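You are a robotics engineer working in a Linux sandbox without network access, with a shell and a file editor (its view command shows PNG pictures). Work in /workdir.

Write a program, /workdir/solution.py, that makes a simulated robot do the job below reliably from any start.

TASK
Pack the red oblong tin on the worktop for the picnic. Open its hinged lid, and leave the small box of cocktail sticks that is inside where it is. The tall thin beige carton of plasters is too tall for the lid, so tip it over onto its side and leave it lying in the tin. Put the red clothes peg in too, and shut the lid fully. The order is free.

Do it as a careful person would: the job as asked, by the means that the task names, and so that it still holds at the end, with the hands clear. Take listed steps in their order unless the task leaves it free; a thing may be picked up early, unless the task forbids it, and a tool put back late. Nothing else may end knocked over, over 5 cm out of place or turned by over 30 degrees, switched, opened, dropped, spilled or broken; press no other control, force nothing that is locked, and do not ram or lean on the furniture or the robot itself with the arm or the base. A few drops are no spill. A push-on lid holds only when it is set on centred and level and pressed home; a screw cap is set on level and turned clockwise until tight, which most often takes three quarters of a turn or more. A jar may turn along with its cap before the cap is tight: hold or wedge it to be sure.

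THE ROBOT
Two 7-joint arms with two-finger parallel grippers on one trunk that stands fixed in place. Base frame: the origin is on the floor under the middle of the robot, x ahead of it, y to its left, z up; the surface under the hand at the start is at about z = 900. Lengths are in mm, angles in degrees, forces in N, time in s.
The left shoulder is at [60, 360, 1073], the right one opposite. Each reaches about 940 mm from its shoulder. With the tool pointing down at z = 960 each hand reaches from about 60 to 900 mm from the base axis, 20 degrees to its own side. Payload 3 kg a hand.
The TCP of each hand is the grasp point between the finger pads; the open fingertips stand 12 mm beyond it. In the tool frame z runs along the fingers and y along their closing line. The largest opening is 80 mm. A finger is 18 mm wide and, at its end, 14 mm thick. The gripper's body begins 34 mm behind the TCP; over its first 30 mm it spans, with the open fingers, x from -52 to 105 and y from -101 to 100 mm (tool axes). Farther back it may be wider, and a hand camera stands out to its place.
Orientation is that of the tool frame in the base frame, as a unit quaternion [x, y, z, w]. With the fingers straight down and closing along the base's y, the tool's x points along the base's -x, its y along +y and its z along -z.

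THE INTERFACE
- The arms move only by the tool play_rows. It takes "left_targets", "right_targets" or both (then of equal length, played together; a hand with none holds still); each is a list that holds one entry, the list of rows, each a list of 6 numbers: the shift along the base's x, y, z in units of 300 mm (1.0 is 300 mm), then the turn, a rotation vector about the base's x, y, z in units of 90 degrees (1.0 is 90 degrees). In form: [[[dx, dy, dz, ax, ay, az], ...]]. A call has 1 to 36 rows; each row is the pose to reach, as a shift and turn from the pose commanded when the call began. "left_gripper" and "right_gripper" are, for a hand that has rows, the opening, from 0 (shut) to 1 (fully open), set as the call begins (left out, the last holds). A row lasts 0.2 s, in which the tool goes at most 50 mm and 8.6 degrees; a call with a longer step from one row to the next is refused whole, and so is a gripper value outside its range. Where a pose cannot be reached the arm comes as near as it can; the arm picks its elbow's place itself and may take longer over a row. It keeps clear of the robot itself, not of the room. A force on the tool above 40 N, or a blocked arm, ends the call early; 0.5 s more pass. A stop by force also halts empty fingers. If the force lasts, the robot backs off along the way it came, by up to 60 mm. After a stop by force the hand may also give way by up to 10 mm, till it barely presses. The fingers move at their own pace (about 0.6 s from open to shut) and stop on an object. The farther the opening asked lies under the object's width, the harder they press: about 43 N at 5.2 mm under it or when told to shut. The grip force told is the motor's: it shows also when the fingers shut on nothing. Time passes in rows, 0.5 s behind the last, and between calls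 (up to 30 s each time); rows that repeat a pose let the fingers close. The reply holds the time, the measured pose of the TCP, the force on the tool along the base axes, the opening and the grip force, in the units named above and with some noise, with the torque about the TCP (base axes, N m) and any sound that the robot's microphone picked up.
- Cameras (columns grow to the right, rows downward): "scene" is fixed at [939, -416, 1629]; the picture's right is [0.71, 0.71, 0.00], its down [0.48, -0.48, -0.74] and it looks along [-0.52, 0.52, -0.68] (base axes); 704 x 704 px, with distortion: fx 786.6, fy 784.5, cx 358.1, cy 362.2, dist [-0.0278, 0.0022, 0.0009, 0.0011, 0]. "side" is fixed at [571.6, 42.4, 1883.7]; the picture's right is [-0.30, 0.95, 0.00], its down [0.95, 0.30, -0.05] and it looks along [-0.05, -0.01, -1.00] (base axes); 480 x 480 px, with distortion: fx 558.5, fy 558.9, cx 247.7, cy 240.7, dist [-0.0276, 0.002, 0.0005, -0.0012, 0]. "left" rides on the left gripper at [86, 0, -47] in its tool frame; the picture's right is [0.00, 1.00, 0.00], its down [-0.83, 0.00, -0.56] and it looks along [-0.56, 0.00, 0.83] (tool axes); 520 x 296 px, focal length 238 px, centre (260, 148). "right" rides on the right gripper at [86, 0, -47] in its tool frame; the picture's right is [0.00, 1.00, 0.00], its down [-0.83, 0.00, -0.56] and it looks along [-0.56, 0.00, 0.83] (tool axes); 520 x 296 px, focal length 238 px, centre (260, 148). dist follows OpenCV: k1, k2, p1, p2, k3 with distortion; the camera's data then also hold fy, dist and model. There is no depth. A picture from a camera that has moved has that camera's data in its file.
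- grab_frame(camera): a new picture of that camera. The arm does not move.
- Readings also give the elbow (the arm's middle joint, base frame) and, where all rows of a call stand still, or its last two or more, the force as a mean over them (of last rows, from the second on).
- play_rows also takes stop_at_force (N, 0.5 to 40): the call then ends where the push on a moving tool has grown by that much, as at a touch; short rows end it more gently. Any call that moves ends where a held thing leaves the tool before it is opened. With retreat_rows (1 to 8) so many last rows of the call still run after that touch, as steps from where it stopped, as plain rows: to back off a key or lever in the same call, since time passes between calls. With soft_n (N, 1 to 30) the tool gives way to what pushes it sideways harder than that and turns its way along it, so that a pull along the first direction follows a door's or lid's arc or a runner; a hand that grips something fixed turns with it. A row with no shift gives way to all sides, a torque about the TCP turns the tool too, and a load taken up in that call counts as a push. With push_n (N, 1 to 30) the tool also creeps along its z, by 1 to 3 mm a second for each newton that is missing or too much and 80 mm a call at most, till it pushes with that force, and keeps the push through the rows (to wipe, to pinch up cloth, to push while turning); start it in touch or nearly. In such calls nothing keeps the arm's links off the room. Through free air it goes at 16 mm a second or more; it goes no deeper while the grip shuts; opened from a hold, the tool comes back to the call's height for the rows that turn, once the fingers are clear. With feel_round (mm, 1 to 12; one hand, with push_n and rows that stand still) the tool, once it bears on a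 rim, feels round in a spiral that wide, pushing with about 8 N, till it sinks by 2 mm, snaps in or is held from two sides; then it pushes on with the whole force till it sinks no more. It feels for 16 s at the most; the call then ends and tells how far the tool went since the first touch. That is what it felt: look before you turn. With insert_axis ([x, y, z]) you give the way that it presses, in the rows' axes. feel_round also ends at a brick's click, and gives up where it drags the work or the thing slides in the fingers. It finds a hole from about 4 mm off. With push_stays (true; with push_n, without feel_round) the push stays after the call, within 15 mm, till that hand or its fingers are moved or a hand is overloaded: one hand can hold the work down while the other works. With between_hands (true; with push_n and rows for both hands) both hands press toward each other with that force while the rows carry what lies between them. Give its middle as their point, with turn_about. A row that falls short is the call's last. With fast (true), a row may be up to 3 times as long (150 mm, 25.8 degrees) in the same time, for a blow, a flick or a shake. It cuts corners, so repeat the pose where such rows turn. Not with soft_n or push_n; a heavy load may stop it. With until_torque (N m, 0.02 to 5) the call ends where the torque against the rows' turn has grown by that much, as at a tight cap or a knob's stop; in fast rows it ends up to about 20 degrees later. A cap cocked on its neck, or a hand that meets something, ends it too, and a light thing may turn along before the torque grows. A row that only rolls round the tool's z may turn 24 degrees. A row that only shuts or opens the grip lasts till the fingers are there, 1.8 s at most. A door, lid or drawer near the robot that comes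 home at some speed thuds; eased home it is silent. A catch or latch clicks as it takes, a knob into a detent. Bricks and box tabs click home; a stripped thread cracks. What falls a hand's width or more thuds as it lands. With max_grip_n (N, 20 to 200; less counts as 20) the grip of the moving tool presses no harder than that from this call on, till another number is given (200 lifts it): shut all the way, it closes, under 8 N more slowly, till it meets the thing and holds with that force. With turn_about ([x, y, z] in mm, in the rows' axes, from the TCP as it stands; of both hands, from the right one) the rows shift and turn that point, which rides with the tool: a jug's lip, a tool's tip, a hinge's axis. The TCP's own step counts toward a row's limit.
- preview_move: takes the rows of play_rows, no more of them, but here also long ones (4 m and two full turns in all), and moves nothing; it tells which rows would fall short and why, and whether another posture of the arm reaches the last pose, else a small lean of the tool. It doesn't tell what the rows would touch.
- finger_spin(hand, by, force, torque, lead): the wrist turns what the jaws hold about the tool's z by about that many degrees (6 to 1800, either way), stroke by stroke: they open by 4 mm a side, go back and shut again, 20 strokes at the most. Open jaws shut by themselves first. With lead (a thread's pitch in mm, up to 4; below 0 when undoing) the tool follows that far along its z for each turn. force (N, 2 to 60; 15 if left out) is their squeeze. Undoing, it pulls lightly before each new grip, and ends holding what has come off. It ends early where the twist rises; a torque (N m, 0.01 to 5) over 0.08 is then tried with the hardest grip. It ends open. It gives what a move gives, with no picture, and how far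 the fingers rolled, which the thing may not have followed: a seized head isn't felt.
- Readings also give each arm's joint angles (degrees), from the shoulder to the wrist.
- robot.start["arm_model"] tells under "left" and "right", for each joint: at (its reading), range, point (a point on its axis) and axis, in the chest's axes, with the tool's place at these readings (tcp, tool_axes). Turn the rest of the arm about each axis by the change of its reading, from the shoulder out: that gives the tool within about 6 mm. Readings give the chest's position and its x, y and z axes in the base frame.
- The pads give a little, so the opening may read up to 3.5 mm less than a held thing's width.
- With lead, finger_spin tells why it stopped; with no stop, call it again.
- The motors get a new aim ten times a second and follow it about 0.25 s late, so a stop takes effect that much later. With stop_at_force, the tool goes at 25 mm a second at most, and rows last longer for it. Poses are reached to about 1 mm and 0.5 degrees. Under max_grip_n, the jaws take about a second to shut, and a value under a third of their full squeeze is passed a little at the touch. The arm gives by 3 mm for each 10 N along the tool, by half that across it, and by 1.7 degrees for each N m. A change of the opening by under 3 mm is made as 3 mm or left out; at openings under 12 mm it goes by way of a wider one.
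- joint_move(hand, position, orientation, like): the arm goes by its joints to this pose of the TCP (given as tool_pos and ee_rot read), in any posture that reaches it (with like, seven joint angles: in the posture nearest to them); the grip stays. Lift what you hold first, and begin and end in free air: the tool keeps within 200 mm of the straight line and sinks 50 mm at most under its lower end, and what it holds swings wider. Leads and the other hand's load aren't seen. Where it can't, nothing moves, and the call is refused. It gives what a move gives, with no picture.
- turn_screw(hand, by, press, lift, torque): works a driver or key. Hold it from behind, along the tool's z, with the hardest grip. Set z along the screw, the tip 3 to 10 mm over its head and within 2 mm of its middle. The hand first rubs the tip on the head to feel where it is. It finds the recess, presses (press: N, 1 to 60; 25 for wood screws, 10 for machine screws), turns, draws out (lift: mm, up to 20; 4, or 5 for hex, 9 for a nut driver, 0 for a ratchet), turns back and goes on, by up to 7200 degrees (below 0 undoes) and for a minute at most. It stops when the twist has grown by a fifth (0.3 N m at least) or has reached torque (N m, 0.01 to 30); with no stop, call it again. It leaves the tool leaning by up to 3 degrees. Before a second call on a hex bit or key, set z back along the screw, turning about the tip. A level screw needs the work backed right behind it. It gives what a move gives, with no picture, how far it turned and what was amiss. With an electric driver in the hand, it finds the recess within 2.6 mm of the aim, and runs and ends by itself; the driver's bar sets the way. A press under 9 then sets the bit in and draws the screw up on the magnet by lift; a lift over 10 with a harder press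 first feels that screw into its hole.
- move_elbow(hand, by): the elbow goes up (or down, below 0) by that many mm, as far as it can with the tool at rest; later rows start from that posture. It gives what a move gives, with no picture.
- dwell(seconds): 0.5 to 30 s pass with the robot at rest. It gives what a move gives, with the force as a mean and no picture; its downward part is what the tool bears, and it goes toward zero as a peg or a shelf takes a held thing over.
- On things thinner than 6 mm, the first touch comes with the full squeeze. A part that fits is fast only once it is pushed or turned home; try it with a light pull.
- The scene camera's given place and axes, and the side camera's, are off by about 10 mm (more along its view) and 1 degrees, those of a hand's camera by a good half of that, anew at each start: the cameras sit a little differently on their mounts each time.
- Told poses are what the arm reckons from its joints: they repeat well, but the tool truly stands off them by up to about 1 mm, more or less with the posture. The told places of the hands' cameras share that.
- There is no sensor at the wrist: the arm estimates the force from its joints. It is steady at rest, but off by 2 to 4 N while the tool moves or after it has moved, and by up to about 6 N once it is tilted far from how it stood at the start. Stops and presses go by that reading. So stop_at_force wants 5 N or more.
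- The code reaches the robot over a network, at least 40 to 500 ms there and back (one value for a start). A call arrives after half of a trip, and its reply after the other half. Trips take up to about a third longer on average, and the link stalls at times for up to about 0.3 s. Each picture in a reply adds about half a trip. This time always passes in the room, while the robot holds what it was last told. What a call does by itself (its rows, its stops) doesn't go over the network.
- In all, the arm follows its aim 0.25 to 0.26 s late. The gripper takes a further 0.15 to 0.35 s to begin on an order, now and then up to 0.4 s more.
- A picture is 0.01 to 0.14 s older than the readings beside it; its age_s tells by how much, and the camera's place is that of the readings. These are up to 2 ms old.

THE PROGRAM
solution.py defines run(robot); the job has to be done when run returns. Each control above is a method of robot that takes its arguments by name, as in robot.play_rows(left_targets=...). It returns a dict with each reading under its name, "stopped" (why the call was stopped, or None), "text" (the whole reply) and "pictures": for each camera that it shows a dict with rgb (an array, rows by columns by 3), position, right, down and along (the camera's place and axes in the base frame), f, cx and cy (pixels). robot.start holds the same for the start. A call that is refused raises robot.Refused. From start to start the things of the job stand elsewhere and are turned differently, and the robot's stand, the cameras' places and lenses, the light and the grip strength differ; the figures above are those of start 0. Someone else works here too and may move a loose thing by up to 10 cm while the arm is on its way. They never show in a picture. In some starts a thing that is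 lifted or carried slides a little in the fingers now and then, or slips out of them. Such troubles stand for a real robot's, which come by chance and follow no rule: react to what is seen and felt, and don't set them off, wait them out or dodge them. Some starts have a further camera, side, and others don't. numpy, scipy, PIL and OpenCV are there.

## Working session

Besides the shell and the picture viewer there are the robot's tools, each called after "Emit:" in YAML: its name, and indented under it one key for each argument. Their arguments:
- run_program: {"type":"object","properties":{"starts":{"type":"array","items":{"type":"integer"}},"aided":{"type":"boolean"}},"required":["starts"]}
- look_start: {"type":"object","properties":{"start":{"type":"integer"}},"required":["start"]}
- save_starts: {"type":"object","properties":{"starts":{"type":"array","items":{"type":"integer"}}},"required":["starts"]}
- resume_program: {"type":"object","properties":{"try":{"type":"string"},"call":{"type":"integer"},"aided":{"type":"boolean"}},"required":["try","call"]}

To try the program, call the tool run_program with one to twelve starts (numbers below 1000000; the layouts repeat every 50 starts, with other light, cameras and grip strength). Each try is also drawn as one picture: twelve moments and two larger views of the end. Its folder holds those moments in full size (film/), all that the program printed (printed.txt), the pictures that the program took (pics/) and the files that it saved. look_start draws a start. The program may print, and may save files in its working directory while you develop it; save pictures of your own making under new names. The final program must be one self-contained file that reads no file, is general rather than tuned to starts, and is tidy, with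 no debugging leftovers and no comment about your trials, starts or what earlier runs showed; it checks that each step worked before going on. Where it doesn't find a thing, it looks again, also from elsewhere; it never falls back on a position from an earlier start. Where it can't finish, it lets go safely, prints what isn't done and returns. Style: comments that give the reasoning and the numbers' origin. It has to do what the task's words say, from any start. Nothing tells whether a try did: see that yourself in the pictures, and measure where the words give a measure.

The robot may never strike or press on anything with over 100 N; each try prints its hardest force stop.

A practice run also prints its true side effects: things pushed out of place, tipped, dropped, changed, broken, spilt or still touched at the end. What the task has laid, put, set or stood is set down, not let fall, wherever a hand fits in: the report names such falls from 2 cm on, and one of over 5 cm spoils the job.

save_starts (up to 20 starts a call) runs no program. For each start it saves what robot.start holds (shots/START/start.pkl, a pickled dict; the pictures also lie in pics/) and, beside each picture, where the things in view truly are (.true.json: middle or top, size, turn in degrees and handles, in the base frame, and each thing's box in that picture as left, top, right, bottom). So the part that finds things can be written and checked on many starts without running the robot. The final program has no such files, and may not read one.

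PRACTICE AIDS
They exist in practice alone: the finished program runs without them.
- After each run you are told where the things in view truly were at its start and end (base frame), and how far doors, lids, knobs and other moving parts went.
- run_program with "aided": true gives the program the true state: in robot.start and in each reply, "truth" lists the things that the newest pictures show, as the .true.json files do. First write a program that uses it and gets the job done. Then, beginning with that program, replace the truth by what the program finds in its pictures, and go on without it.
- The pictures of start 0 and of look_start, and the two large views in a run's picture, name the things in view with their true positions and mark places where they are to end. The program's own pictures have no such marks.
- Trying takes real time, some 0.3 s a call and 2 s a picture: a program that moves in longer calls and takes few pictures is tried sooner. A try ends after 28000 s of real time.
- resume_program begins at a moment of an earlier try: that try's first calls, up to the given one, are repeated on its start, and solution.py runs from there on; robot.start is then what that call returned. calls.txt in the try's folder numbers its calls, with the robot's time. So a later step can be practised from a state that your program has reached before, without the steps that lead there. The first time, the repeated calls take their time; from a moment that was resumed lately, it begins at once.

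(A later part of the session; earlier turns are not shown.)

```bash
cd /workdir; cat > summ.py <<'E'
import pickle, json, glob, os, sys
for i in sorted(int(x) for x in os.listdir('shots')):
    s=pickle.load(open(f'shots/{i}/start.pkl','rb'))
    T={}
    for f in glob.glob(f'shots/{i}/pics/*.true.json'):
        for t in json.load(open(f))['things']:
            T.setdefault(t['name'],t)
    print(i,list(s['pictures']),s['left_tool_pos'],s['right_tool_pos'],s['chest position'], s['pictures']['scene']['position'])
    for n,t in T.items():
        if any(k in n for k in ['tin','plaster','peg','stick']):
            print('    ',n,{k:v for k,v in t.items() if k not in('name','box','moves','now')})
    print('     others',[(n,t['centre']) for n,t in T.items() if not any(k in n for k in ['tin','plaster','peg','stick'])])
E
python3 summ.py | head -170
```

```text
0 ['scene', 'right', 'left', 'side'] [474.6, 99.7, 1336.8] [595.9, -268.7, 1255.9] [-0.2, -0.0, 1073.0] [ 939. -416. 1629.]
     crackers tin lid {'centre': [595.0, -84.0, 985.0], 'handles': [[639.0, -27.0, 984.0]], 'axis': [0.79, -0.62, 0.0], 'pivot': [555.0, -135.0, 982.0], 'shut_open': [0.0, 105.0]}
     fabric plasters box {'centre': [614.0, 203.0, 955.0], 'size': [70.0, 25.0, 110.0], 'yaw': -73.0, 'tilt': 0, 'foot_top_z': [900.0, 1010.0]}
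     clothes peg {'centre': [568.0, -247.0, 905.0], 'size': [72.0, 8.0, 11.0], 'yaw': 43.0, 'tilt': 0, 'foot_top_z': [900.0, 911.0]}
     crackers tin {'centre': [595.0, -84.0, 940.0], 'size': [180.0, 130.0, 80.0], 'yaw': 142.0, 'tilt': 0, 'foot_top_z': [900.0, 980.0]}
     clothes peg jaw {'centre': [573.0, -254.0, 905.0], 'axis': [0.0, 0.0, 1.0], 'pivot': [572.0, -249.0, 900.0], 'shut_open': [0.0, 17.0]}
     others [('egg', [824.0, -348.0, 931.0]), ('juice glass', [840.0, -220.0, 945.0])]
1 ['scene', 'right', 'left', 'side'] [589.1, 355.6, 1308.2] [549.4, -187.7, 1339.4] [-0.1, 0.1, 1072.9] [1105.   360.8 1733.7]
     crackers tin lid {'centre': [702.0, 23.0, 985.0], 'handles': [[631.0, 16.0, 984.0]], 'axis': [-0.09, 1.0, 0.0], 'pivot': [768.0, 29.0, 982.0], 'shut_open': [0.0, 105.0]}
     fabric plasters box {'centre': [697.0, 380.0, 955.0], 'size': [70.0, 25.0, 110.0], 'yaw': -98.0, 'tilt': 0, 'foot_top_z': [900.0, 1010.0]}
     clothes peg {'centre': [740.0, -244.0, 905.0], 'size': [72.0, 8.0, 11.0], 'yaw': 20.0, 'tilt': 0, 'foot_top_z': [900.0, 911.0]}
     crackers tin {'centre': [703.0, 23.0, 940.0], 'size': [180.0, 130.0, 80.0], 'yaw': -85.0, 'tilt': 0, 'foot_top_z': [900.0, 980.0]}
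     others []
2 ['scene', 'right', 'left', 'side'] [562.7, 262.2, 1316.1] [526.0, -232.2, 1273.1] [0.0, 0.1, 1072.9] [1097.8  258.9 1668.7]
     crackers tin lid {'centre': [626.0, -15.0, 985.0], 'handles': [[619.0, -86.0, 984.0]], 'axis': [-0.99, 0.1, 0.0], 'pivot': [633.0, 51.0, 982.0], 'shut_open': [0.0, 105.0]}
     fabric plasters box {'centre': [649.0, 372.0, 955.0], 'size': [70.0, 25.0, 110.0], 'yaw': -113.0, 'tilt': 0, 'foot_top_z': [900.0, 1010.0]}
     clothes peg {'centre': [618.0, -165.0, 905.0], 'size': [72.0, 8.0, 11.0], 'yaw': -28.0, 'tilt': 0, 'foot_top_z': [900.0, 911.0]}
     crackers tin {'centre': [626.0, -14.0, 940.0], 'size': [180.0, 130.0, 80.0], 'yaw': -6.0, 'tilt': 0, 'foot_top_z': [900.0, 980.0]}
     clothes peg jaw {'centre': [613.0, -172.0, 905.0], 'axis': [0.0, 0.0, 1.0], 'pivot': [618.0, -170.0, 900.0], 'shut_open': [0.0, 17.0]}
     others []
3 ['scene', 'right', 'left', 'side'] [463.9, 142.1, 1331.5] [571.4, -368.5, 1251.8] [-0.1, -0.2, 1073.1] [ 954.6  616.2 1534.8]
     crackers tin lid {'centre': [698.0, -177.0, 985.0], 'handles': [[726.0, -112.0, 984.0]], 'axis': [0.92, -0.4, 0.0], 'pivot': [672.0, -238.0, 982.0], 'shut_open': [0.0, 105.0]}
     fabric plasters box {'centre': [741.0, 234.0, 955.0], 'size': [70.0, 25.0, 110.0], 'yaw': 167.0, 'tilt': 0, 'foot_top_z': [900.0, 1010.0]}
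     clothes peg {'centre': [786.0, -332.0, 905.0], 'size': [72.0, 8.0, 11.0], 'yaw': -106.0, 'tilt': 0, 'foot_top_z': [900.0, 911.0]}
     crackers tin {'centre': [698.0, -178.0, 940.0], 'size': [180.0, 130.0, 80.0], 'yaw': 157.0, 'tilt': 0, 'foot_top_z': [900.0, 980.0]}
     clothes peg jaw {'centre': [778.0, -329.0, 905.0], 'axis': [0.0, 0.0, 1.0], 'pivot': [781.0, -333.0, 900.0], 'shut_open': [0.0, 17.0]}
     others [('egg', [874.0, -348.0, 931.0])]
4 ['scene', 'right', 'left', 'side'] [536.3, 145.5, 1329.3] [548.2, -343.0, 1283.4] [0.0, 0.1, 1073.0] [1024.4 -396.1 1656.1]
     crackers tin lid {'centre': [565.0, -116.0, 985.0], 'handles': [[497.0, -136.0, 984.0]], 'axis': [-0.28, 0.96, 0.0], 'pivot': [628.0, -98.0, 982.0], 'shut_open': [0.0, 105.0]}
     fabric plasters box {'centre': [634.0, 457.0, 955.0], 'size': [70.0, 25.0, 110.0], 'yaw': 78.0, 'tilt': 0, 'foot_top_z': [900.0, 1010.0]}
     clothes peg {'centre': [648.0, -279.0, 905.0], 'size': [72.0, 8.0, 11.0], 'yaw': 87.0, 'tilt': 0, 'foot_top_z': [900.0, 911.0]}
     crackers tin {'centre': [566.0, -116.0, 940.0], 'size': [180.0, 130.0, 80.0], 'yaw': -74.0, 'tilt': 0, 'foot_top_z': [900.0, 980.0]}
     clothes peg jaw {'centre': [656.0, -280.0, 905.0], 'axis': [0.0, 0.0, 1.0], 'pivot': [652.0, -277.0, 900.0], 'shut_open': [0.0, 17.0]}
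     others [('egg', [824.0, -350.0, 931.0])]
5 ['scene', 'right', 'left', 'side'] [476.5, 207.9, 1255.3] [458.3, -160.4, 1277.4] [-0.1, 0.0, 1072.9] [ 748.1  575.2 1698.6]
     crackers tin lid {'centre': [589.0, 23.0, 985.0], 'handles': [[519.0, 12.0, 984.0]], 'axis': [-0.15, 0.99, 0.0], 'pivot': [654.0, 33.0, 982.0], 'shut_open': [0.0, 105.0]}
     fabric plasters box {'centre': [711.0, 309.0, 955.0], 'size': [70.0, 25.0, 110.0], 'yaw': 14.0, 'tilt': 0, 'foot_top_z': [900.0, 1010.0]}
     clothes peg {'centre': [600.0, -167.0, 905.0], 'size': [72.0, 8.0, 11.0], 'yaw': 140.0, 'tilt': 0, 'foot_top_z': [900.0, 911.0]}
     crackers tin {'centre': [590.0, 23.0, 940.0], 'size': [180.0, 130.0, 80.0], 'yaw': -81.0, 'tilt': 0, 'foot_top_z': [900.0, 980.0]}
     clothes peg jaw {'centre': [606.0, -161.0, 905.0], 'axis': [0.0, 0.0, 1.0], 'pivot': [601.0, -163.0, 900.0], 'shut_open': [0.0, 17.0]}
     others []
6 ['scene', 'right', 'left', 'side'] [555.8, 417.6, 1289.7] [580.9, -76.2, 1261.9] [-0.0, 0.1, 1073.1] [ 983.6  655.8 1589.9]
     crackers tin lid {'centre': [707.0, 174.0, 985.0], 'handles': [[714.0, 103.0, 984.0]], 'axis': [-0.99, -0.1, 0.0], 'pivot': [700.0, 240.0, 982.0], 'shut_open': [0.0, 105.0]}
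     fabric plasters box {'centre': [670.0, 381.0, 955.0], 'size': [70.0, 25.0, 110.0], 'yaw': 44.0, 'tilt': 0, 'foot_top_z': [900.0, 1010.0]}
     clothes peg {'centre': [710.0, -153.0, 905.0], 'size': [72.0, 8.0, 11.0], 'yaw': -157.0, 'tilt': 0, 'foot_top_z': [900.0, 911.0]}
     crackers tin {'centre': [707.0, 175.0, 940.0], 'size': [180.0, 130.0, 80.0], 'yaw': 6.0, 'tilt': 0, 'foot_top_z': [900.0, 980.0]}
     clothes peg jaw {'centre': [707.0, -145.0, 905.0], 'axis': [0.0, 0.0, 1.0], 'pivot': [706.0, -150.0, 900.0], 'shut_open': [0.0, 17.0]}
     others []
7 ['scene', 'right', 'left', 'side'] [540.7, 208.6, 1312.4] [563.4, -234.7, 1312.8] [-0.0, 0.1, 1073.0] [ 894.1  543.4 1644.4]
     crackers tin lid {'centre': [656.0, -19.0, 985.0], 'handles': [[672.0, 50.0, 984.0]], 'axis': [0.98, -0.22, 0.0], 'pivot': [642.0, -83.0, 982.0], 'shut_open': [0.0, 105.0]}
     fabric plasters box {'centre': [694.0, 260.0, 955.0], 'size': [70.0, 25.0, 110.0], 'yaw': -172.0, 'tilt': 0, 'foot_top_z': [900.0, 1010.0]}
     clothes peg {'centre': [780.0, -189.0, 905.0], 'size': [72.0, 8.0, 11.0], 'yaw': -70.0, 'tilt': 0, 'foot_top_z': [900.0, 911.0]}
     crackers tin {'centre': [656.0, -20.0, 940.0], 'size': [180.0, 130.0, 80.0], 'yaw': 167.0, 'tilt': 0, 'foot_top_z': [900.0, 980.0]}
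     others []
8 ['scene', 'right', 'left', 'side'] [545.9, 370.3, 1341.4] [475.3, -100.1, 1342.3] [0.1, -0.1, 1073.0] [1073.4  135.  1897.6]
     crackers tin lid {'centre': [627.0, 70.0, 985.0], 'handles': [[568.0, 30.0, 984.0]], 'axis': [-0.56, 0.83, 0.0], 'pivot': [682.0, 106.0, 982.0], 'shut_open': [0.0, 105.0]}
     fabric plasters box {'centre': [675.0, 474.0, 955.0], 'size': [70.0, 25.0, 110.0], 'yaw': -83.0, 'tilt': 0, 'foot_top_z': [900.0, 1010.0]}
     clothes peg {'centre': [728.0, -306.0, 905.0], 'size': [72.0, 8.0, 11.0], 'yaw': 88.0, 'tilt': 0, 'foot_top_z': [900.0, 911.0]}
     crackers tin {'centre': [628.0, 70.0, 940.0], 'size': [180.0, 130.0, 80.0], 'yaw': -56.0, 'tilt': 0, 'foot_top_z': [900.0, 980.0]}
     others []
9 ['scene', 'right', 'left', 'side'] [543.5, 51.0, 1286.8] [487.2, -380.3, 1321.6] [-0.1, -0.1, 1073.1] [ 731.4  547.4 1640.1]
     crackers tin lid {'centre': [563.0, -197.0, 985.0], 'handles': [[634.0, -205.0, 984.0]], 'axis': [-0.11, -0.99, 0.0], 'pivot': [497.0, -190.0, 982.0], 'shut_open': [0.0, 105.0]}
     fabric plasters box {'centre': [687.0, 196.0, 955.0], 'size': [70.0, 25.0, 110.0], 'yaw': -63.0, 'tilt': 0, 'foot_top_z': [900.0, 1010.0]}
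     clothes peg {'centre': [575.0, -425.0, 905.0], 'size': [72.0, 8.0, 11.0], 'yaw': 75.0, 'tilt': 0, 'foot_top_z': [900.0, 911.0]}
     crackers tin {'centre': [562.0, -197.0, 940.0], 'size': [180.0, 130.0, 80.0], 'yaw': 84.0, 'tilt': 0, 'foot_top_z': [900.0, 980.0]}
     clothes peg jaw {'centre': [583.0, -428.0, 905.0], 'axis': [0.0, 0.0, 1.0], 'pivot': [580.0, -424.0, 900.0], 'shut_open': [0.0, 17.0]}
     others []
10 ['scene', 'right', 'left', 'side'] [477.4, 204.6, 1295.1] [492.6, -290.4, 1253.6] [0.1, -0.0, 1072.9] [ 738.1  453.9 1713.7]
     crackers tin lid {'centre': [683.0, -53.0, 985.0], 'handles': [[752.0, -35.0, 984.0]], 'axis': [0.25, -0.97, 0.0], 'pivot': [619.0, -69.0, 982.0], 'shut_open': [0.0, 105.0]}
     fabric plasters box {'centre': [573.0, 234.0, 955.0], 'size': [70.0, 25.0, 110.0], 'yaw': -129.0, 'tilt': 0, 'foot_top_z': [900.0, 1010.0]}
     clothes peg {'centre': [543.0, -160.0, 905.0], 'size': [72.0, 8.0, 11.0], 'yaw': 142.0, 'tilt': 0, 'foot_top_z': [900.0, 911.0]}
     crackers tin {'centre': [682.0, -53.0, 940.0], 'size': [180.0, 130.0, 80.0], 'yaw': 105.0, 'tilt': 0, 'foot_top_z': [900.0, 980.0]}
     clothes peg jaw {'centre': [549.0, -153.0, 905.0], 'axis': [0.0, 0.0, 1.0], 'pivot': [544.0, -155.0, 900.0], 'shut_open': [0.0, 17.0]}
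     others []
11 ['scene', 'right', 'left', 'side'] [545.9, 329.7, 1311.0] [583.1, -240.5, 1252.3] [0.1, 0.0, 1073.0] [1065.9   53.2 1701.7]
     crackers tin lid {'centre': [598.0, 67.0, 985.0], 'handles': [[669.0, 75.0, 984.0]], 'axis': [0.12, -0.99, 0.0], 'pivot': [532.0, 59.0, 982.0], 'shut_open': [0.0, 105.0]}
     fabric plasters box {'centre': [728.0, 255.0, 955.0], 'size': [70.0, 25.0, 110.0], 'yaw': 72.0, 'tilt': 0, 'foot_top_z': [900.0, 1010.0]}
     clothes peg {'centre': [605.0, -121.0, 905.0], 'size': [72.0, 8.0, 11.0], 'yaw': -157.0, 'tilt': 0, 'foot_top_z': [900.0, 911.0]}
     crackers tin {'centre': [597.0, 67.0, 940.0], 'size': [180.0, 130.0, 80.0], 'yaw': 97.0, 'tilt': 0, 'foot_top_z': [900.0, 980.0]}
     clothes peg jaw {'centre': [602.0, -113.0, 905.0], 'axis': [0.0, 0.0, 1.0], 'pivot': [601.0, -118.0, 900.0], 'shut_open': [0.0, 17.0]}
     others [('egg', [824.0, -298.0, 931.0]), ('juice glass', [840.0, -170.0, 945.0]), ('egg tray', [850.0, -350.0, 921.0])]
12 ['scene', 'right', 'left', 'side'] [549.8, 306.7, 1312.2] [531.2, -178.9, 1293.7] [0.2, 0.1, 1073.0] [ 977.7   32.4 1767.4]
     crackers tin lid {'centre': [575.0, 58.0, 985.0], 'handles': [[504.0, 53.0, 984.0]], 'axis': [-0.06, 1.0, 0.0], 'pivot': [641.0, 62.0, 982.0], 'shut_open': [0.0, 105.0]}
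     fabric plasters box {'centre': [677.0, 399.0, 955.0], 'size': [70.0, 25.0, 110.0], 'yaw': -92.0, 'tilt': 0, 'foot_top_z': [900.0, 1010.0]}
     clothes peg {'centre': [581.0, -122.0, 905.0], 'size': [72.0, 8.0, 11.0], 'yaw': 142.0, 'tilt': 0, 'foot_top_z': [900.0, 911.0]}
     crackers tin {'centre': [576.0, 58.0, 940.0], 'size': [180.0, 130.0, 80.0], 'yaw': -86.0, 'tilt': 0, 'foot_top_z': [900.0, 980.0]}
     clothes peg jaw {'centre': [587.0, -115.0, 905.0], 'axis': [0.0, 0.0, 1.0], 'pivot': [582.0, -117.0, 900.0], 'shut_open': [0.0, 17.0]}
     others []
13 ['scene', 'right', 'left', 'side'] [407.9, 46.7, 1348.1] [382.7, -375.7, 1340.0] [-0.1, 0.0, 1072.9] [ 877.8  623.1 1722.8]
     crackers tin lid {'centre': [592.0, -261.0, 985.0], 'handles': [[522.0, -251.0, 984.0]], 'axis': [0.14, 0.99, 0.0], 'pivot': [657.0, -270.0, 982.0], 'shut_open': [0.0, 105.0]}
     fabric plasters box {'centre': [595.0, 370.0, 955.0], 'size': [70.0, 25.0, 110.0], 'yaw': -5.0, 'tilt': 0, 'foot_top_z': [900.0, 1010.0]}
     clothes peg {'centre': [636.0, -470.0, 905.0], 'size': [72.0, 8.0, 11.0], 'yaw': -146.0, 'tilt': 0, 'foot_top_z': [900.0, 911.0]}
     crackers tin {'centre': [593.0, -261.0, 940.0], 'size': [180.0, 130.0, 80.0], 'yaw': -98.0, 'tilt': 0, 'foot_top_z': [900.0, 980.0]}
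     others []
14 ['scene', 'right', 'left', 'side'] [506.1, 229.5, 1336.7] [526.8, -148.0, 1250.0] [-0.0, -0.0, 1073.1] [1162.7 -198.  1661.7]
     crackers tin lid {'centre': [628.0, 34.0, 985.0], 'handles': [[685.0, 77.0, 984.0]], 'axis': [0.59, -0.81, 0.0], 'pivot': [575.0, -4.0, 982.0], 'shut_open': [0.0, 105.0]}
     fabric plasters box {'centre': [741.0, 413.0, 955.0], 'size': [70.0, 25.0, 110.0], 'yaw': 124.0, 'tilt': 0, 'foot_top_z': [900.0, 1010.0]}
     clothes peg {'centre': [695.0, -216.0, 905.0], 'size': [72.0, 8.0, 11.0], 'yaw': 55.0, 'tilt': 0, 'foot_top_z': [900.0, 911.0]}
     crackers tin {'centre': [627.0, 34.0, 940.0], 'size': [180.0, 130.0, 80.0], 'yaw': 126.0, 'tilt': 0, 'foot_top_z': [900.0, 980.0]}
     clothes peg jaw {'centre': [702.0, -222.0, 905.0], 'axis': [0.0, 0.0, 1.0], 'pivot': [700.0, -217.0, 900.0], 'shut_open': [0.0, 17.0]}
     others []
15 ['scene', 'right', 'left', 'side'] [506.6, 150.7, 1302.1] [585.7, -285.4, 1252.5] [0.1, -0.1, 1073.0] [ 623.9  689.6 1741.3]
     crackers tin lid {'centre': [614.0, -119.0, 985.0], 'handles': [[620.0, -190.0, 984.0]], 'axis': [-1.0, -0.09, 0.0], 'pivot': [608.0, -53.0, 982.0], 'shut_open': [0.0, 105.0]}
     fabric plasters box {'centre': [546.0, 379.0, 955.0], 'size': [70.0, 25.0, 110.0], 'yaw': -123.0, 'tilt': 0, 'foot_top_z': [900.0, 1010.0]}
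     clothes peg {'centre': [734.0, -402.0, 905.0], 'size': [72.0, 8.0, 11.0], 'yaw': 49.0, 'tilt': 0, 'foot_top_z': [900.0, 911.0]}
     crackers tin {'centre': [614.0, -118.0, 940.0], 'size': [180.0, 130.0, 80.0], 'yaw': 5.0, 'tilt': 0, 'foot_top_z': [900.0, 980.0]}
     clothes peg jaw {'centre': [740.0, -408.0, 905.0], 'axis': [0.0, 0.0, 1.0], 'pivot': [738.0, -403.0, 900.0], 'shut_open': [0.0, 17.0]}
     others [('egg', [824.0, -298.0, 931.0]), ('juice glass', [840.0, -170.0, 945.0]), ('egg tray', [850.0, -350.0, 921.0])]
16 ['scene', 'right', 'left', 'side'] [581.8, 154.7, 1275.8] [556.2, -226.3, 1256.4] [-0.0, -0.1, 1073.0] [1134.1 -372.8 1501.2]
     crackers tin lid {'centre': [682.0, -40.0, 985.0], 'handles': [[644.0, -100.0, 984.0]], 'axis': [-0.85, 0.53, 0.0], 'pivot': [716.0, 16.0, 982.0], 'shut_open': [0.0, 105.0]}
     fabric plasters box {'centre': [704.0, 130.0, 955.0], 'size': [70.0, 25.0, 110.0], 'yaw': 96.0, 'tilt': 0, 'foot_top_z': [900.0, 1010.0]}
     clothes peg {'centre': [697.0, -217.0, 905.0], 'size': [72.0, 8.0, 11.0], 'yaw': 179.0, 'tilt': 0, 'foot_top_z': [900.0, 911.0]}
     crackers tin {'centre': [682.0, -39.0, 940.0], 'size': [180.0, 130.0, 80.0], 'yaw': -32.0, 'tilt': 0, 'foot_top_z': [900.0, 980.0]}
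     clothes peg jaw {'centre': [698.0, -209.0, 905.0], 'axis': [0.0, 0.0, 1.0], 'pivot': [695.0, -213.0, 900.0], 'shut_open': [0.0, 17.0]}
     others []
17 ['scene', 'right', 'left', 'side'] [436.9, 210.9, 1336.3] [513.0, -198.3, 1313.2] [-0.0, -0.2, 1072.9] [ 145.1 -460.6 1531.5]
     crackers tin lid {'centre': [660.0, -54.0, 985.0], 'handles': [[665.0, -125.0, 984.0]], 'axis': [-1.0, -0.07, 0.0], 'pivot': [655.0, 12.0, 982.0], 'shut_open': [0.0, 105.0]}
     fabric plasters box {'centre': [639.0, 269.0, 955.0], 'size': [70.0, 25.0, 110.0], 'yaw': 179.0, 'tilt': 0, 'foot_top_z': [900.0, 1010.0]}
     clothes peg {'centre': [584.0, -196.0, 905.0], 'size': [72.0, 8.0, 11.0], 'yaw': -99.0, 'tilt': 0, 'foot_top_z': [900.0, 911.0]}
     crackers tin {'centre': [660.0, -53.0, 940.0], 'size': [180.0, 130.0, 80.0], 'yaw': 4.0, 'tilt': 0, 'foot_top_z': [900.0, 980.0]}
     clothes peg jaw {'centre': [576.0, -193.0, 905.0], 'axis': [0.0, 0.0, 1.0], 'pivot': [580.0, -197.0, 900.0], 'shut_open': [0.0, 17.0]}
     others []
18 ['scene', 'right', 'left', 'side'] [486.9, 278.1, 1348.6] [516.3, -107.4, 1341.2] [-0.1, 0.1, 1072.9] [ 992.2  319.9 1730.3]
     crackers tin lid {'centre': [658.0, 58.0, 985.0], 'handles': [[588.0, 68.0, 984.0]], 'axis': [0.14, 0.99, 0.0], 'pivot': [723.0, 49.0, 982.0], 'shut_open': [0.0, 105.0]}
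     fabric plasters box {'centre': [685.0, 352.0, 955.0], 'size': [70.0, 25.0, 110.0], 'yaw': 46.0, 'tilt': 0, 'foot_top_z': [900.0, 1010.0]}
     clothes peg {'centre': [559.0, -128.0, 905.0], 'size': [72.0, 8.0, 11.0], 'yaw': -87.0, 'tilt': 0, 'foot_top_z': [900.0, 911.0]}
     crackers tin {'centre': [659.0, 58.0, 940.0], 'size': [180.0, 130.0, 80.0], 'yaw': -98.0, 'tilt': 0, 'foot_top_z': [900.0, 980.0]}
     clothes peg jaw {'centre': [551.0, -127.0, 905.0], 'axis': [0.0, 0.0, 1.0], 'pivot': [555.0, -130.0, 900.0], 'shut_open': [0.0, 17.0]}
     others []
19 ['scene', 'right', 'left', 'side'] [463.3, 143.1, 1298.1] [575.6, -244.2, 1336.6] [0.0, -0.1, 1073.1] [ 643.4  589.  1607.7]
     crackers tin lid {'centre': [670.0, -55.0, 985.0], 'handles': [[656.0, -125.0, 984.0]], 'axis': [-0.98, 0.19, 0.0], 'pivot': [683.0, 10.0, 982.0], 'shut_open': [0.0, 105.0]}
     fabric plasters box {'centre': [711.0, 216.0, 955.0], 'size': [70.0, 25.0, 110.0], 'yaw': 134.0, 'tilt': 0, 'foot_top_z': [900.0, 1010.0]}
     clothes peg {'centre': [673.0, -339.0, 905.0], 'size': [72.0, 8.0, 11.0], 'yaw': 50.0, 'tilt': 0, 'foot_top_z': [900.0, 911.0]}
     crackers tin {'centre': [670.0, -54.0, 940.0], 'size': [180.0, 130.0, 80.0], 'yaw': -11.0, 'tilt': 0, 'foot_top_z': [900.0, 980.0]}
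     others []
20 ['scene', 'right', 'left', 'side'] [552.8, 280.8, 1278.2] [469.6, -121.5, 1344.0] [0.0, 0.0, 1073.0] [1014.5  641.1 2195.9]
     crackers tin lid {'centre': [664.0, 69.0, 985.0], 'handles': [[731.0, 47.0, 984.0]], 'axis': [-0.31, -0.95, 0.0], 'pivot': [601.0, 89.0, 982.0], 'shut_open': [0.0, 105.0]}
     fabric plasters box {'centre': [586.0, 464.0, 955.0], 'size': [70.0, 25.0, 110.0], 'yaw': 68.0, 'tilt': 0, 'foot_top_z': [900.0, 1010.0]}
     clothes peg {'centre': [669.0, -458.0, 905.0], 'size': [72.0, 8.0, 11.0], 'yaw': 44.0, 'tilt': 0, 'foot_top_z': [900.0, 911.0]}
     crackers tin {'centre': [663.0, 69.0, 940.0], 'size': [180.0, 130.0, 80.0], 'yaw': 72.0, 'tilt': 0, 'foot_top_z': [900.0, 980.0]}
     others [('milk jug', [840.0, 252.0, 955.0])]
21 ['scene', 'right', 'left', 'side'] [601.4, 286.1, 1273.8] [439.2, -206.5, 1353.0] [-0.1, -0.1, 1072.9] [ 955.9 -582.9 1674.2]
     crackers tin lid {'centre': [576.0, 46.0, 985.0], 'handles': [[506.0, 37.0, 984.0]], 'axis': [-0.12, 0.99, 0.0], 'pivot': [641.0, 54.0, 982.0], 'shut_open': [0.0, 105.0]}
     fabric plasters box {'centre': [553.0, 234.0, 955.0], 'size': [70.0, 25.0, 110.0], 'yaw': 30.0, 'tilt': 0, 'foot_top_z': [900.0, 1010.0]}
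     clothes peg {'centre': [557.0, -464.0, 905.0], 'size': [72.0, 8.0, 11.0], 'yaw': -146.0, 'tilt': 0, 'foot_top_z': [900.0, 911.0]}
     crackers tin {'centre': [577.0, 46.0, 940.0], 'size': [180.0, 130.0, 80.0], 'yaw': -83.0, 'tilt': 0, 'foot_top_z': [900.0, 980.0]}
     others [('milk jug', [840.0, 202.0, 955.0]), ('yellow mug', [826.0, 408.0, 948.0])]
22 ['scene', 'right', 'left', 'side'] [458.3, 158.1, 1316.9] [538.6, -266.8, 1335.9] [-0.1, 0.0, 1072.9] [1111.2 -518.1 1671.1]
     crackers tin lid {'centre': [653.0, -21.0, 985.0], 'handles': [[615.0, -81.0, 984.0]], 'axis': [-0.85, 0.52, 0.0], 'pivot': [687.0, 35.0, 982.0], 'shut_open': [0.0, 105.0]}
     fabric plasters box {'centre': [628.0, 132.0, 955.0], 'size': [70.0, 25.0, 110.0], 'yaw': 111.0, 'tilt': 0, 'foot_top_z': [900.0, 1010.0]}
     clothes peg {'centre': [753.0, -444.0, 905.0], 'size': [72.0, 8.0, 11.0], 'yaw': 115.0, 'tilt': 0, 'foot_top_z': [900.0, 911.0]}
     crackers tin {'centre': [653.0, -20.0, 940.0], 'size': [180.0, 130.0, 80.0], 'yaw': -32.0, 'tilt': 0, 'foot_top_z': [900.0, 980.0]}
     others []
23 ['scene', 'right', 'left', 'side'] [411.0, 257.4, 1350.5] [499.7, -126.7, 1316.3] [-0.0, -0.0, 1073.1] [1068.9 -255.2 1729.1]
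     crackers tin lid {'centre': [673.0, 103.0, 985.0], 'handles': [[714.0, 45.0, 984.0]], 'axis': [-0.82, -0.57, 0.0], 'pivot': [636.0, 157.0, 982.0], 'shut_open': [0.0, 105.0]}
     fabric plasters box {'centre': [529.0, 367.0, 955.0], 'size': [70.0, 25.0, 110.0], 'yaw': 76.0, 'tilt': 0, 'foot_top_z': [900.0, 1010.0]}
     clothes peg {'centre': [717.0, -250.0, 905.0], 'size': [72.0, 8.0, 11.0], 'yaw': 42.0, 'tilt': 0, 'foot_top_z': [900.0, 911.0]}
     crackers tin {'centre': [673.0, 104.0, 940.0], 'size': [180.0, 130.0, 80.0], 'yaw': 35.0, 'tilt': 0, 'foot_top_z': [900.0, 980.0]}
     others []
24 ['scene', 'right', 'left', 'side'] [473.0, 227.6, 1328.1] [467.7, -129.1, 1269.7] [-0.0, 0.1, 1073.1] [1128.9 -471.9 1753.9]
     crackers tin lid {'centre': [704.0, 33.0, 985.0], 'handles': [[770.0, 60.0, 984.0]], 'axis': [0.38, -0.93, 0.0], 'pivot': [643.0, 8.0, 982.0], 'shut_open': [0.0, 105.0]}
     fabric plasters box {'centre': [660.0, 451.0, 955.0], 'size': [70.0, 25.0, 110.0], 'yaw': -43.0, 'tilt': 0, 'foot_top_z': [900.0, 1010.0]}
     clothes peg {'centre': [717.0, -415.0, 905.0], 'size': [72.0, 8.0, 11.0], 'yaw': -84.0, 'tilt': 0, 'foot_top_z': [900.0, 911.0]}
     crackers tin {'centre': [703.0, 33.0, 940.0], 'size': [180.0, 130.0, 80.0], 'yaw': 112.0, 'tilt': 0, 'foot_top_z': [900.0, 980.0]}
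     others []
25 ['scene', 'right', 'left', 'side'] [527.8, 262.6, 1350.1] [527.8, -236.3, 1314.3] [-0.0, 0.1, 1073.1] [1037.7  454.1 1547.6]
     crackers tin lid {'centre': [651.0, 38.0, 985.0], 'handles': [[607.0, 95.0, 984.0]], 'axis': [0.8, 0.6, 0.0], 'pivot': [690.0, -14.0, 982.0], 'shut_open': [0.0, 105.0]}
     fabric plasters box {'centre': [720.0, 216.0, 955.0], 'size': [70.0, 25.0, 110.0], 'yaw': 69.0, 'tilt': 0, 'foot_top_z': [900.0, 1010.0]}
     clothes peg {'centre': [577.0, -263.0, 905.0], 'size': [72.0, 8.0, 11.0], 'yaw': 167.0, 'tilt': 0, 'foot_top_z': [900.0, 911.0]}
     crackers tin {'centre': [651.0, 38.0, 940.0], 'size': [180.0, 130.0, 80.0], 'yaw': -143.0, 'tilt': 0, 'foot_top_z': [900.0, 980.0]}Traceback (most recent call last):
  File "/workdir/summ.py", line 11, in <module>
    print('    ',n,{k:v for k,v in t.items() if k not in('name','box','moves','now')})
    ~~~~~^^^^^^^^^^^^^^^^^^^^^^^^^^^^^^^^^^^^^^^^^^^^^^^^^^^^^^^^^^^^^^^^^^^^^^^^^^^^^
BrokenPipeError: [Errno 32] Broken pipe
```

```bash
cd /workdir; mkdir -p my; cat > mont.py <<'E'
import pickle, sys, numpy as np, cv2
cam=sys.argv[1]; ids=eval(sys.argv[2]); cols=int(sys.argv[3]); sc=float(sys.argv[4])
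ims=[]
for i in ids:
    s=pickle.load(open(f'shots/{i}/start.pkl','rb'))
    if cam not in s['pictures']: continue
    im=s['pictures'][cam]['rgb'][:,:,::-1].copy()
    im=cv2.resize(im,None,fx=sc,fy=sc,interpolation=cv2.INTER_AREA)
    cv2.putText(im,str(i),(5,20),0,0.7,(0,255,255),2)
    ims.append(im)
while len(ims)%cols: ims.append(ims[0]*0)
cv2.imwrite('my/m.png' if len(sys.argv)<6 else sys.argv[5],np.vstack([np.hstack(ims[i:i+cols]) for i in range(0,len(ims),cols)]))
E
python3 mont.py scene "range(12)" 4 0.7 my/m1.png; python3 mont.py left "range(12)" 3 1 my/m2.png;  python3 mont.py right "range(12)" 3 1 my/m3.png; python3 summ.py | grep -c side
```

```text
40
```

View /workdir/my/m1.png

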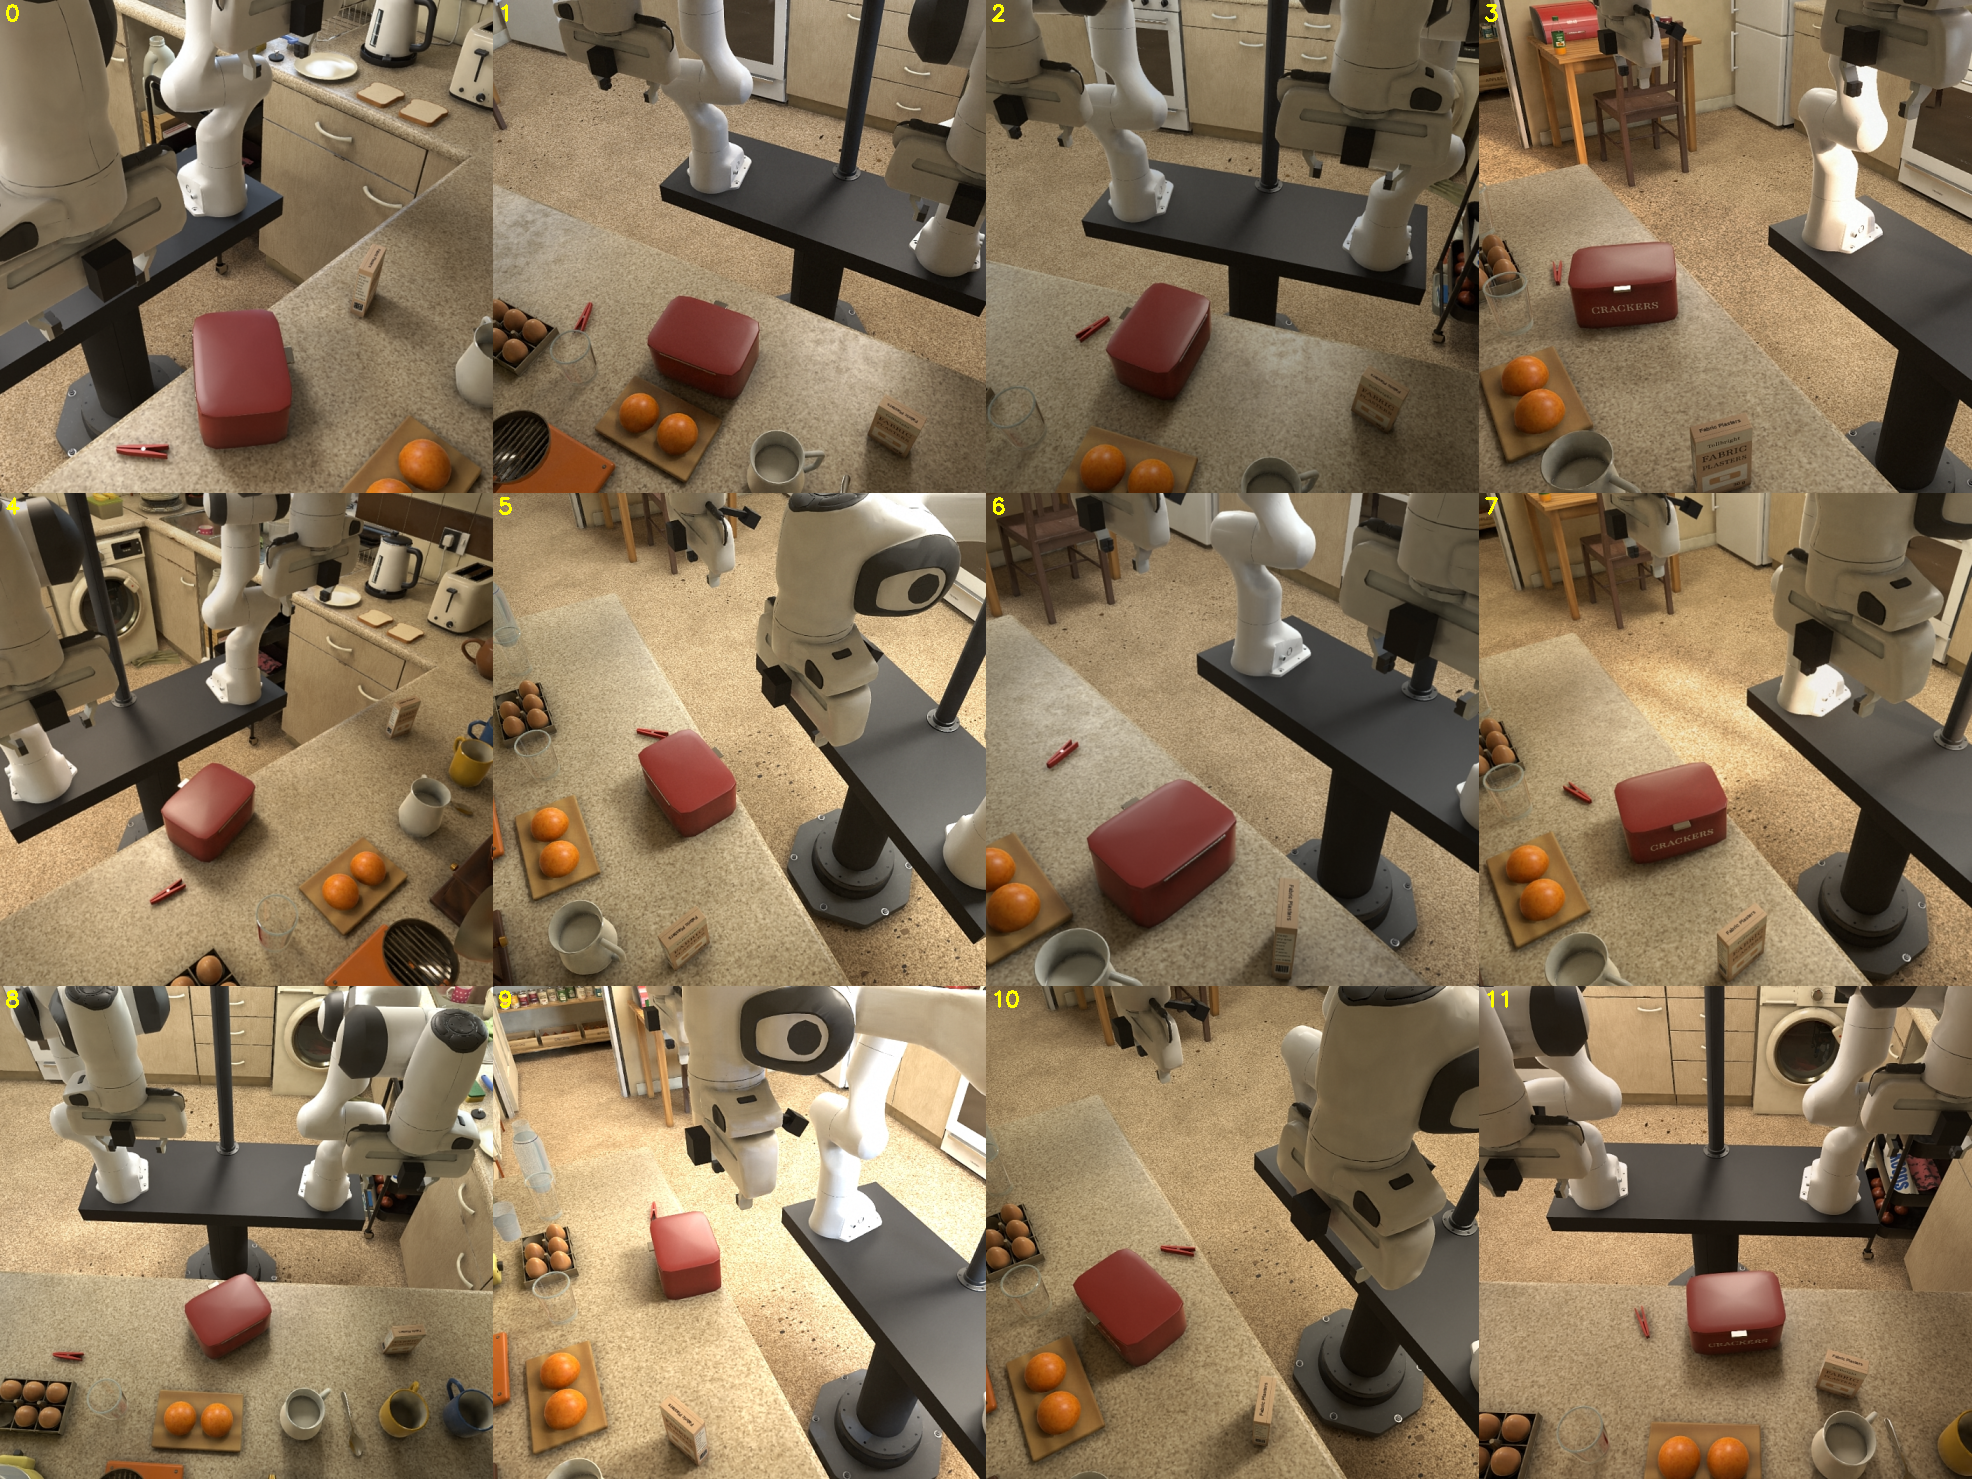

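View /workdir/my/m3.png

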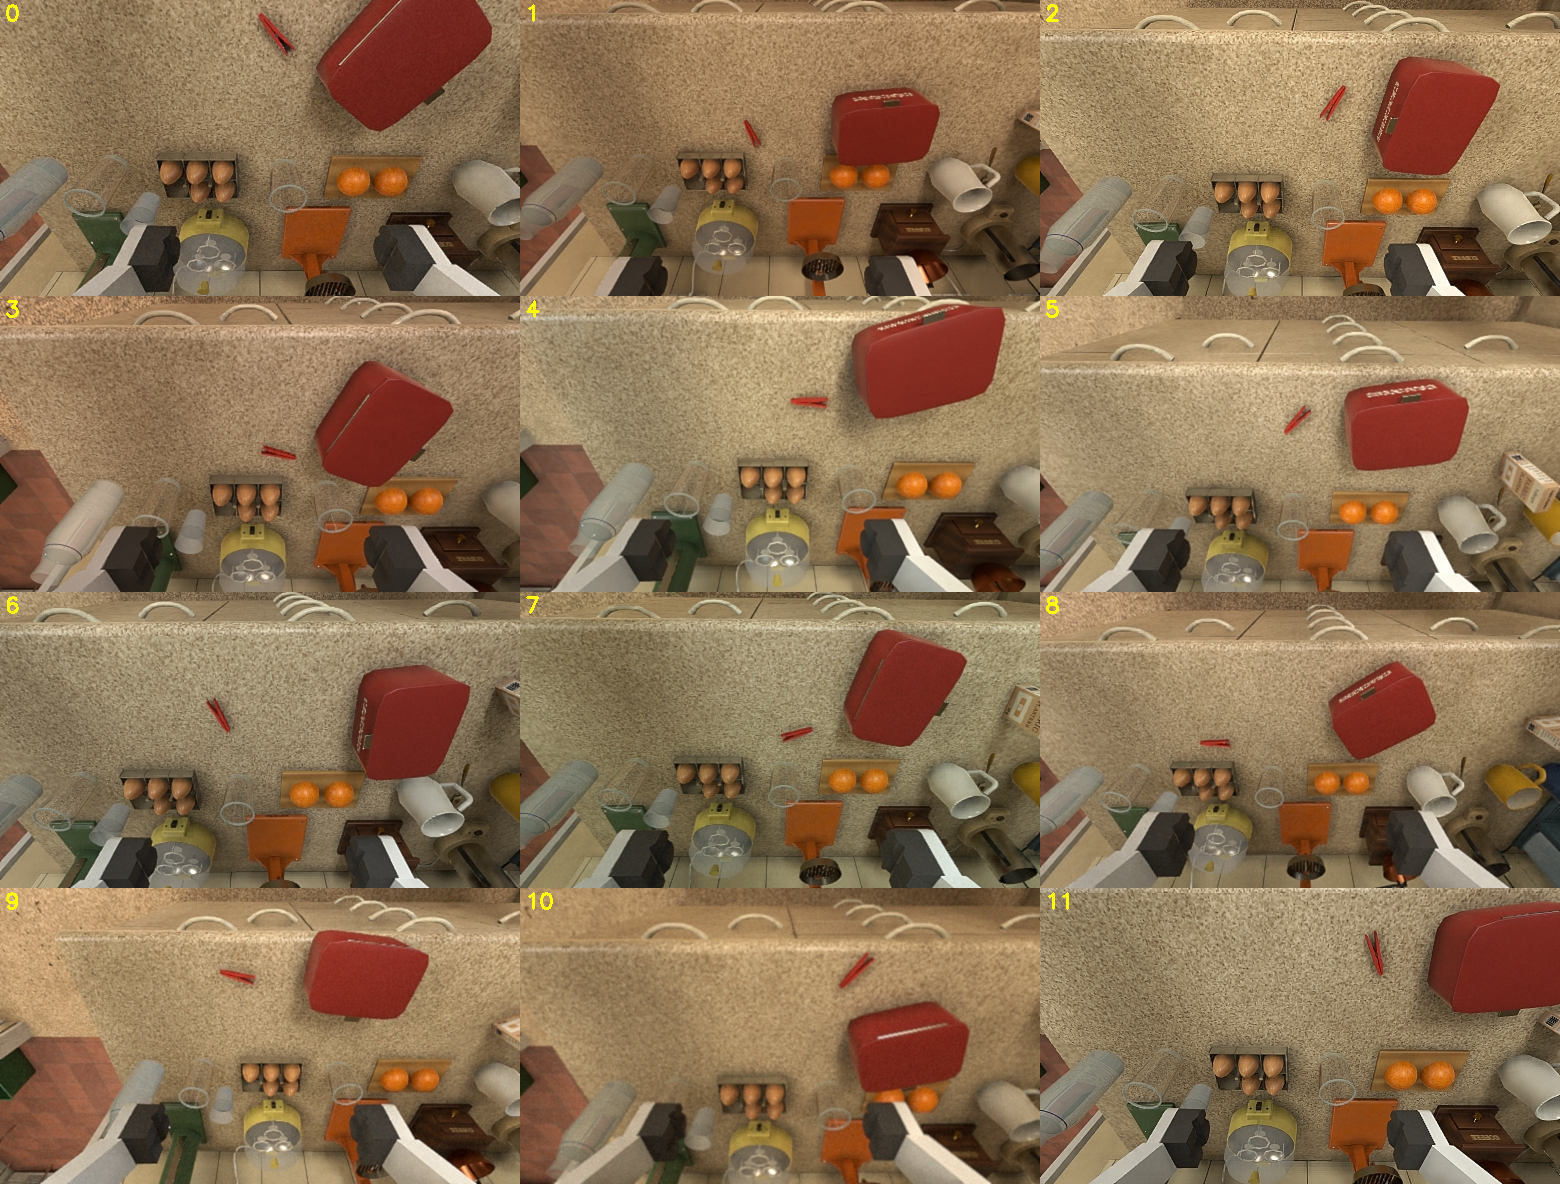

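```bash
cd /workdir; cat > x_lib.py <<'E'
import numpy as np, cv2, pickle, time
from scipy.spatial.transform import Rotation as Rot
np.set_printoptions(precision=1, suppress=True, linewidth=200)
Z=np.array([0,0,1.])
def unit(v): v=np.array(v,float); return v/np.linalg.norm(v)
def rot(ax,deg): return Rot.from_rotvec(unit(ax)*np.radians(deg)).as_matrix()
def frame(z,x):
    z=unit(z); x=np.array(x,float); x=unit(x-z*(x@z)); return np.column_stack([x,np.cross(z,x),z])
class H:
    def __init__(s,robot):
        s.r=robot; s.last=robot.start; s.cmd={h:s.meas(h) for h in('left','right')}
    def meas(s,h): return np.array(s.last[h+'_tool_pos']),Rot.from_quat(s.last[h+'_ee_rot']).as_matrix()
    def path(s,h,poses,grip=None,**kw):
        p0,R0=s.cmd[h]
        rows=[[*((p-p0)/300),*(Rot.from_matrix(R@R0.T).as_rotvec()/(np.pi/2))] for p,R in poses]
        rows=[[float(v) for v in r] for r in rows]
        a={h+'_targets':[rows]}
        if grip is not None: a[h+'_gripper']=grip/80
        s.last=s.r.play_rows(**a,**kw)
        s.cmd[h]=poses[-1] if not s.last['stopped'] else s.meas(h)
        return s.last
    def move(s,h,p,R=None,step=40,ang=7,hold=0,**kw):
        p0,R0=s.cmd[h]; R=R0 if R is None else R; p=np.array(p,float)
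        rv=Rot.from_matrix(R@R0.T).as_rotvec()
        n=int(max(1,np.ceil(np.linalg.norm(p-p0)/step),np.ceil(np.degrees(np.linalg.norm(rv))/ang)))
        ps=[(p0+(p-p0)*t,Rot.from_rotvec(rv*t).as_matrix()@R0) for t in np.arange(1,n+1)/n]+[(p,R)]*hold
        for i in range(0,len(ps),36):
            r=s.path(h,ps[i:i+36],**kw)
            if r['stopped']: break
        return r
    def show(s,h,tag=''):
        r=s.last; p,R=s.meas(h); pc,Rc=s.cmd[h]
        print(tag,'t',r['time_s'],'p',p,'err',p-pc,round(np.degrees(Rot.from_matrix(R@Rc.T).magnitude()),1),'F',r[h+'_contact_force'],'T',r[h+'_wrist_torque'],'w',r[h+'_width'],r[h+'_grip_force'],r['stopped'])
def truth(r,name):
    t=r['truth']
    t=t['things'] if isinstance(t,dict) else t
    for x in t:
        if x['name']==name: return x
E
cat > x1.py <<'E'
def run(robot):
    b=H(robot)
    print(type(robot.start['truth']), str(robot.start['truth'])[:600])
    L=truth(robot.start,'crackers tin lid'); T=truth(robot.start,'crackers tin')
    c=np.array(T['centre']); f=np.array(L['handles'][0])-np.array(L['pivot']); f[2]=0; f=unit(f); a=np.cross(Z,f)
    tab=np.array(L['handles'][0])
    h='left'
    r=b.move(h,tab+Z*200,frame(-Z,f)); print(r['text']); print(r.keys(), r['pictures'].keys()); b.show(h)
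    r=robot.grab_frame(camera='left'); print(r['text'], r.keys())
    r=b.move(h,tab+Z*40+f*0,frame(-Z,f)); b.show(h)
    r=robot.grab_frame(camera='left')
    r=b.move(h,tab+Z*10+f*35,frame(-Z-f*0.7,f)); b.show(h)
    r=robot.grab_frame(camera='left')
    r=robot.grab_frame(camera='scene')
    r=b.move(h,tab+Z*100+f*35,frame(-Z,f)); b.show(h)
    r=b.move(h,tab+Z*30+f*20,frame(-Z,a*np.sign(a[1]))); b.show(h)
    r=robot.grab_frame(camera='left')
    r=robot.grab_frame(camera='scene')
    r=b.move(h,tab+Z*-10+f*65+a*np.sign(a[1])*20,frame(-Z-a*np.sign(a[1])*0.5,a*np.sign(a[1]))+0,step=20) if False else r
    r=robot.preview_move(left_targets=[[[1,0,0,0,0,0],[2,0,0,0,0,0]]]); print(r)
    r=robot.dwell(seconds=0.5); print(r['text'])
E
cat x_lib.py x1.py > solution.py
```

```text
(no output)
```

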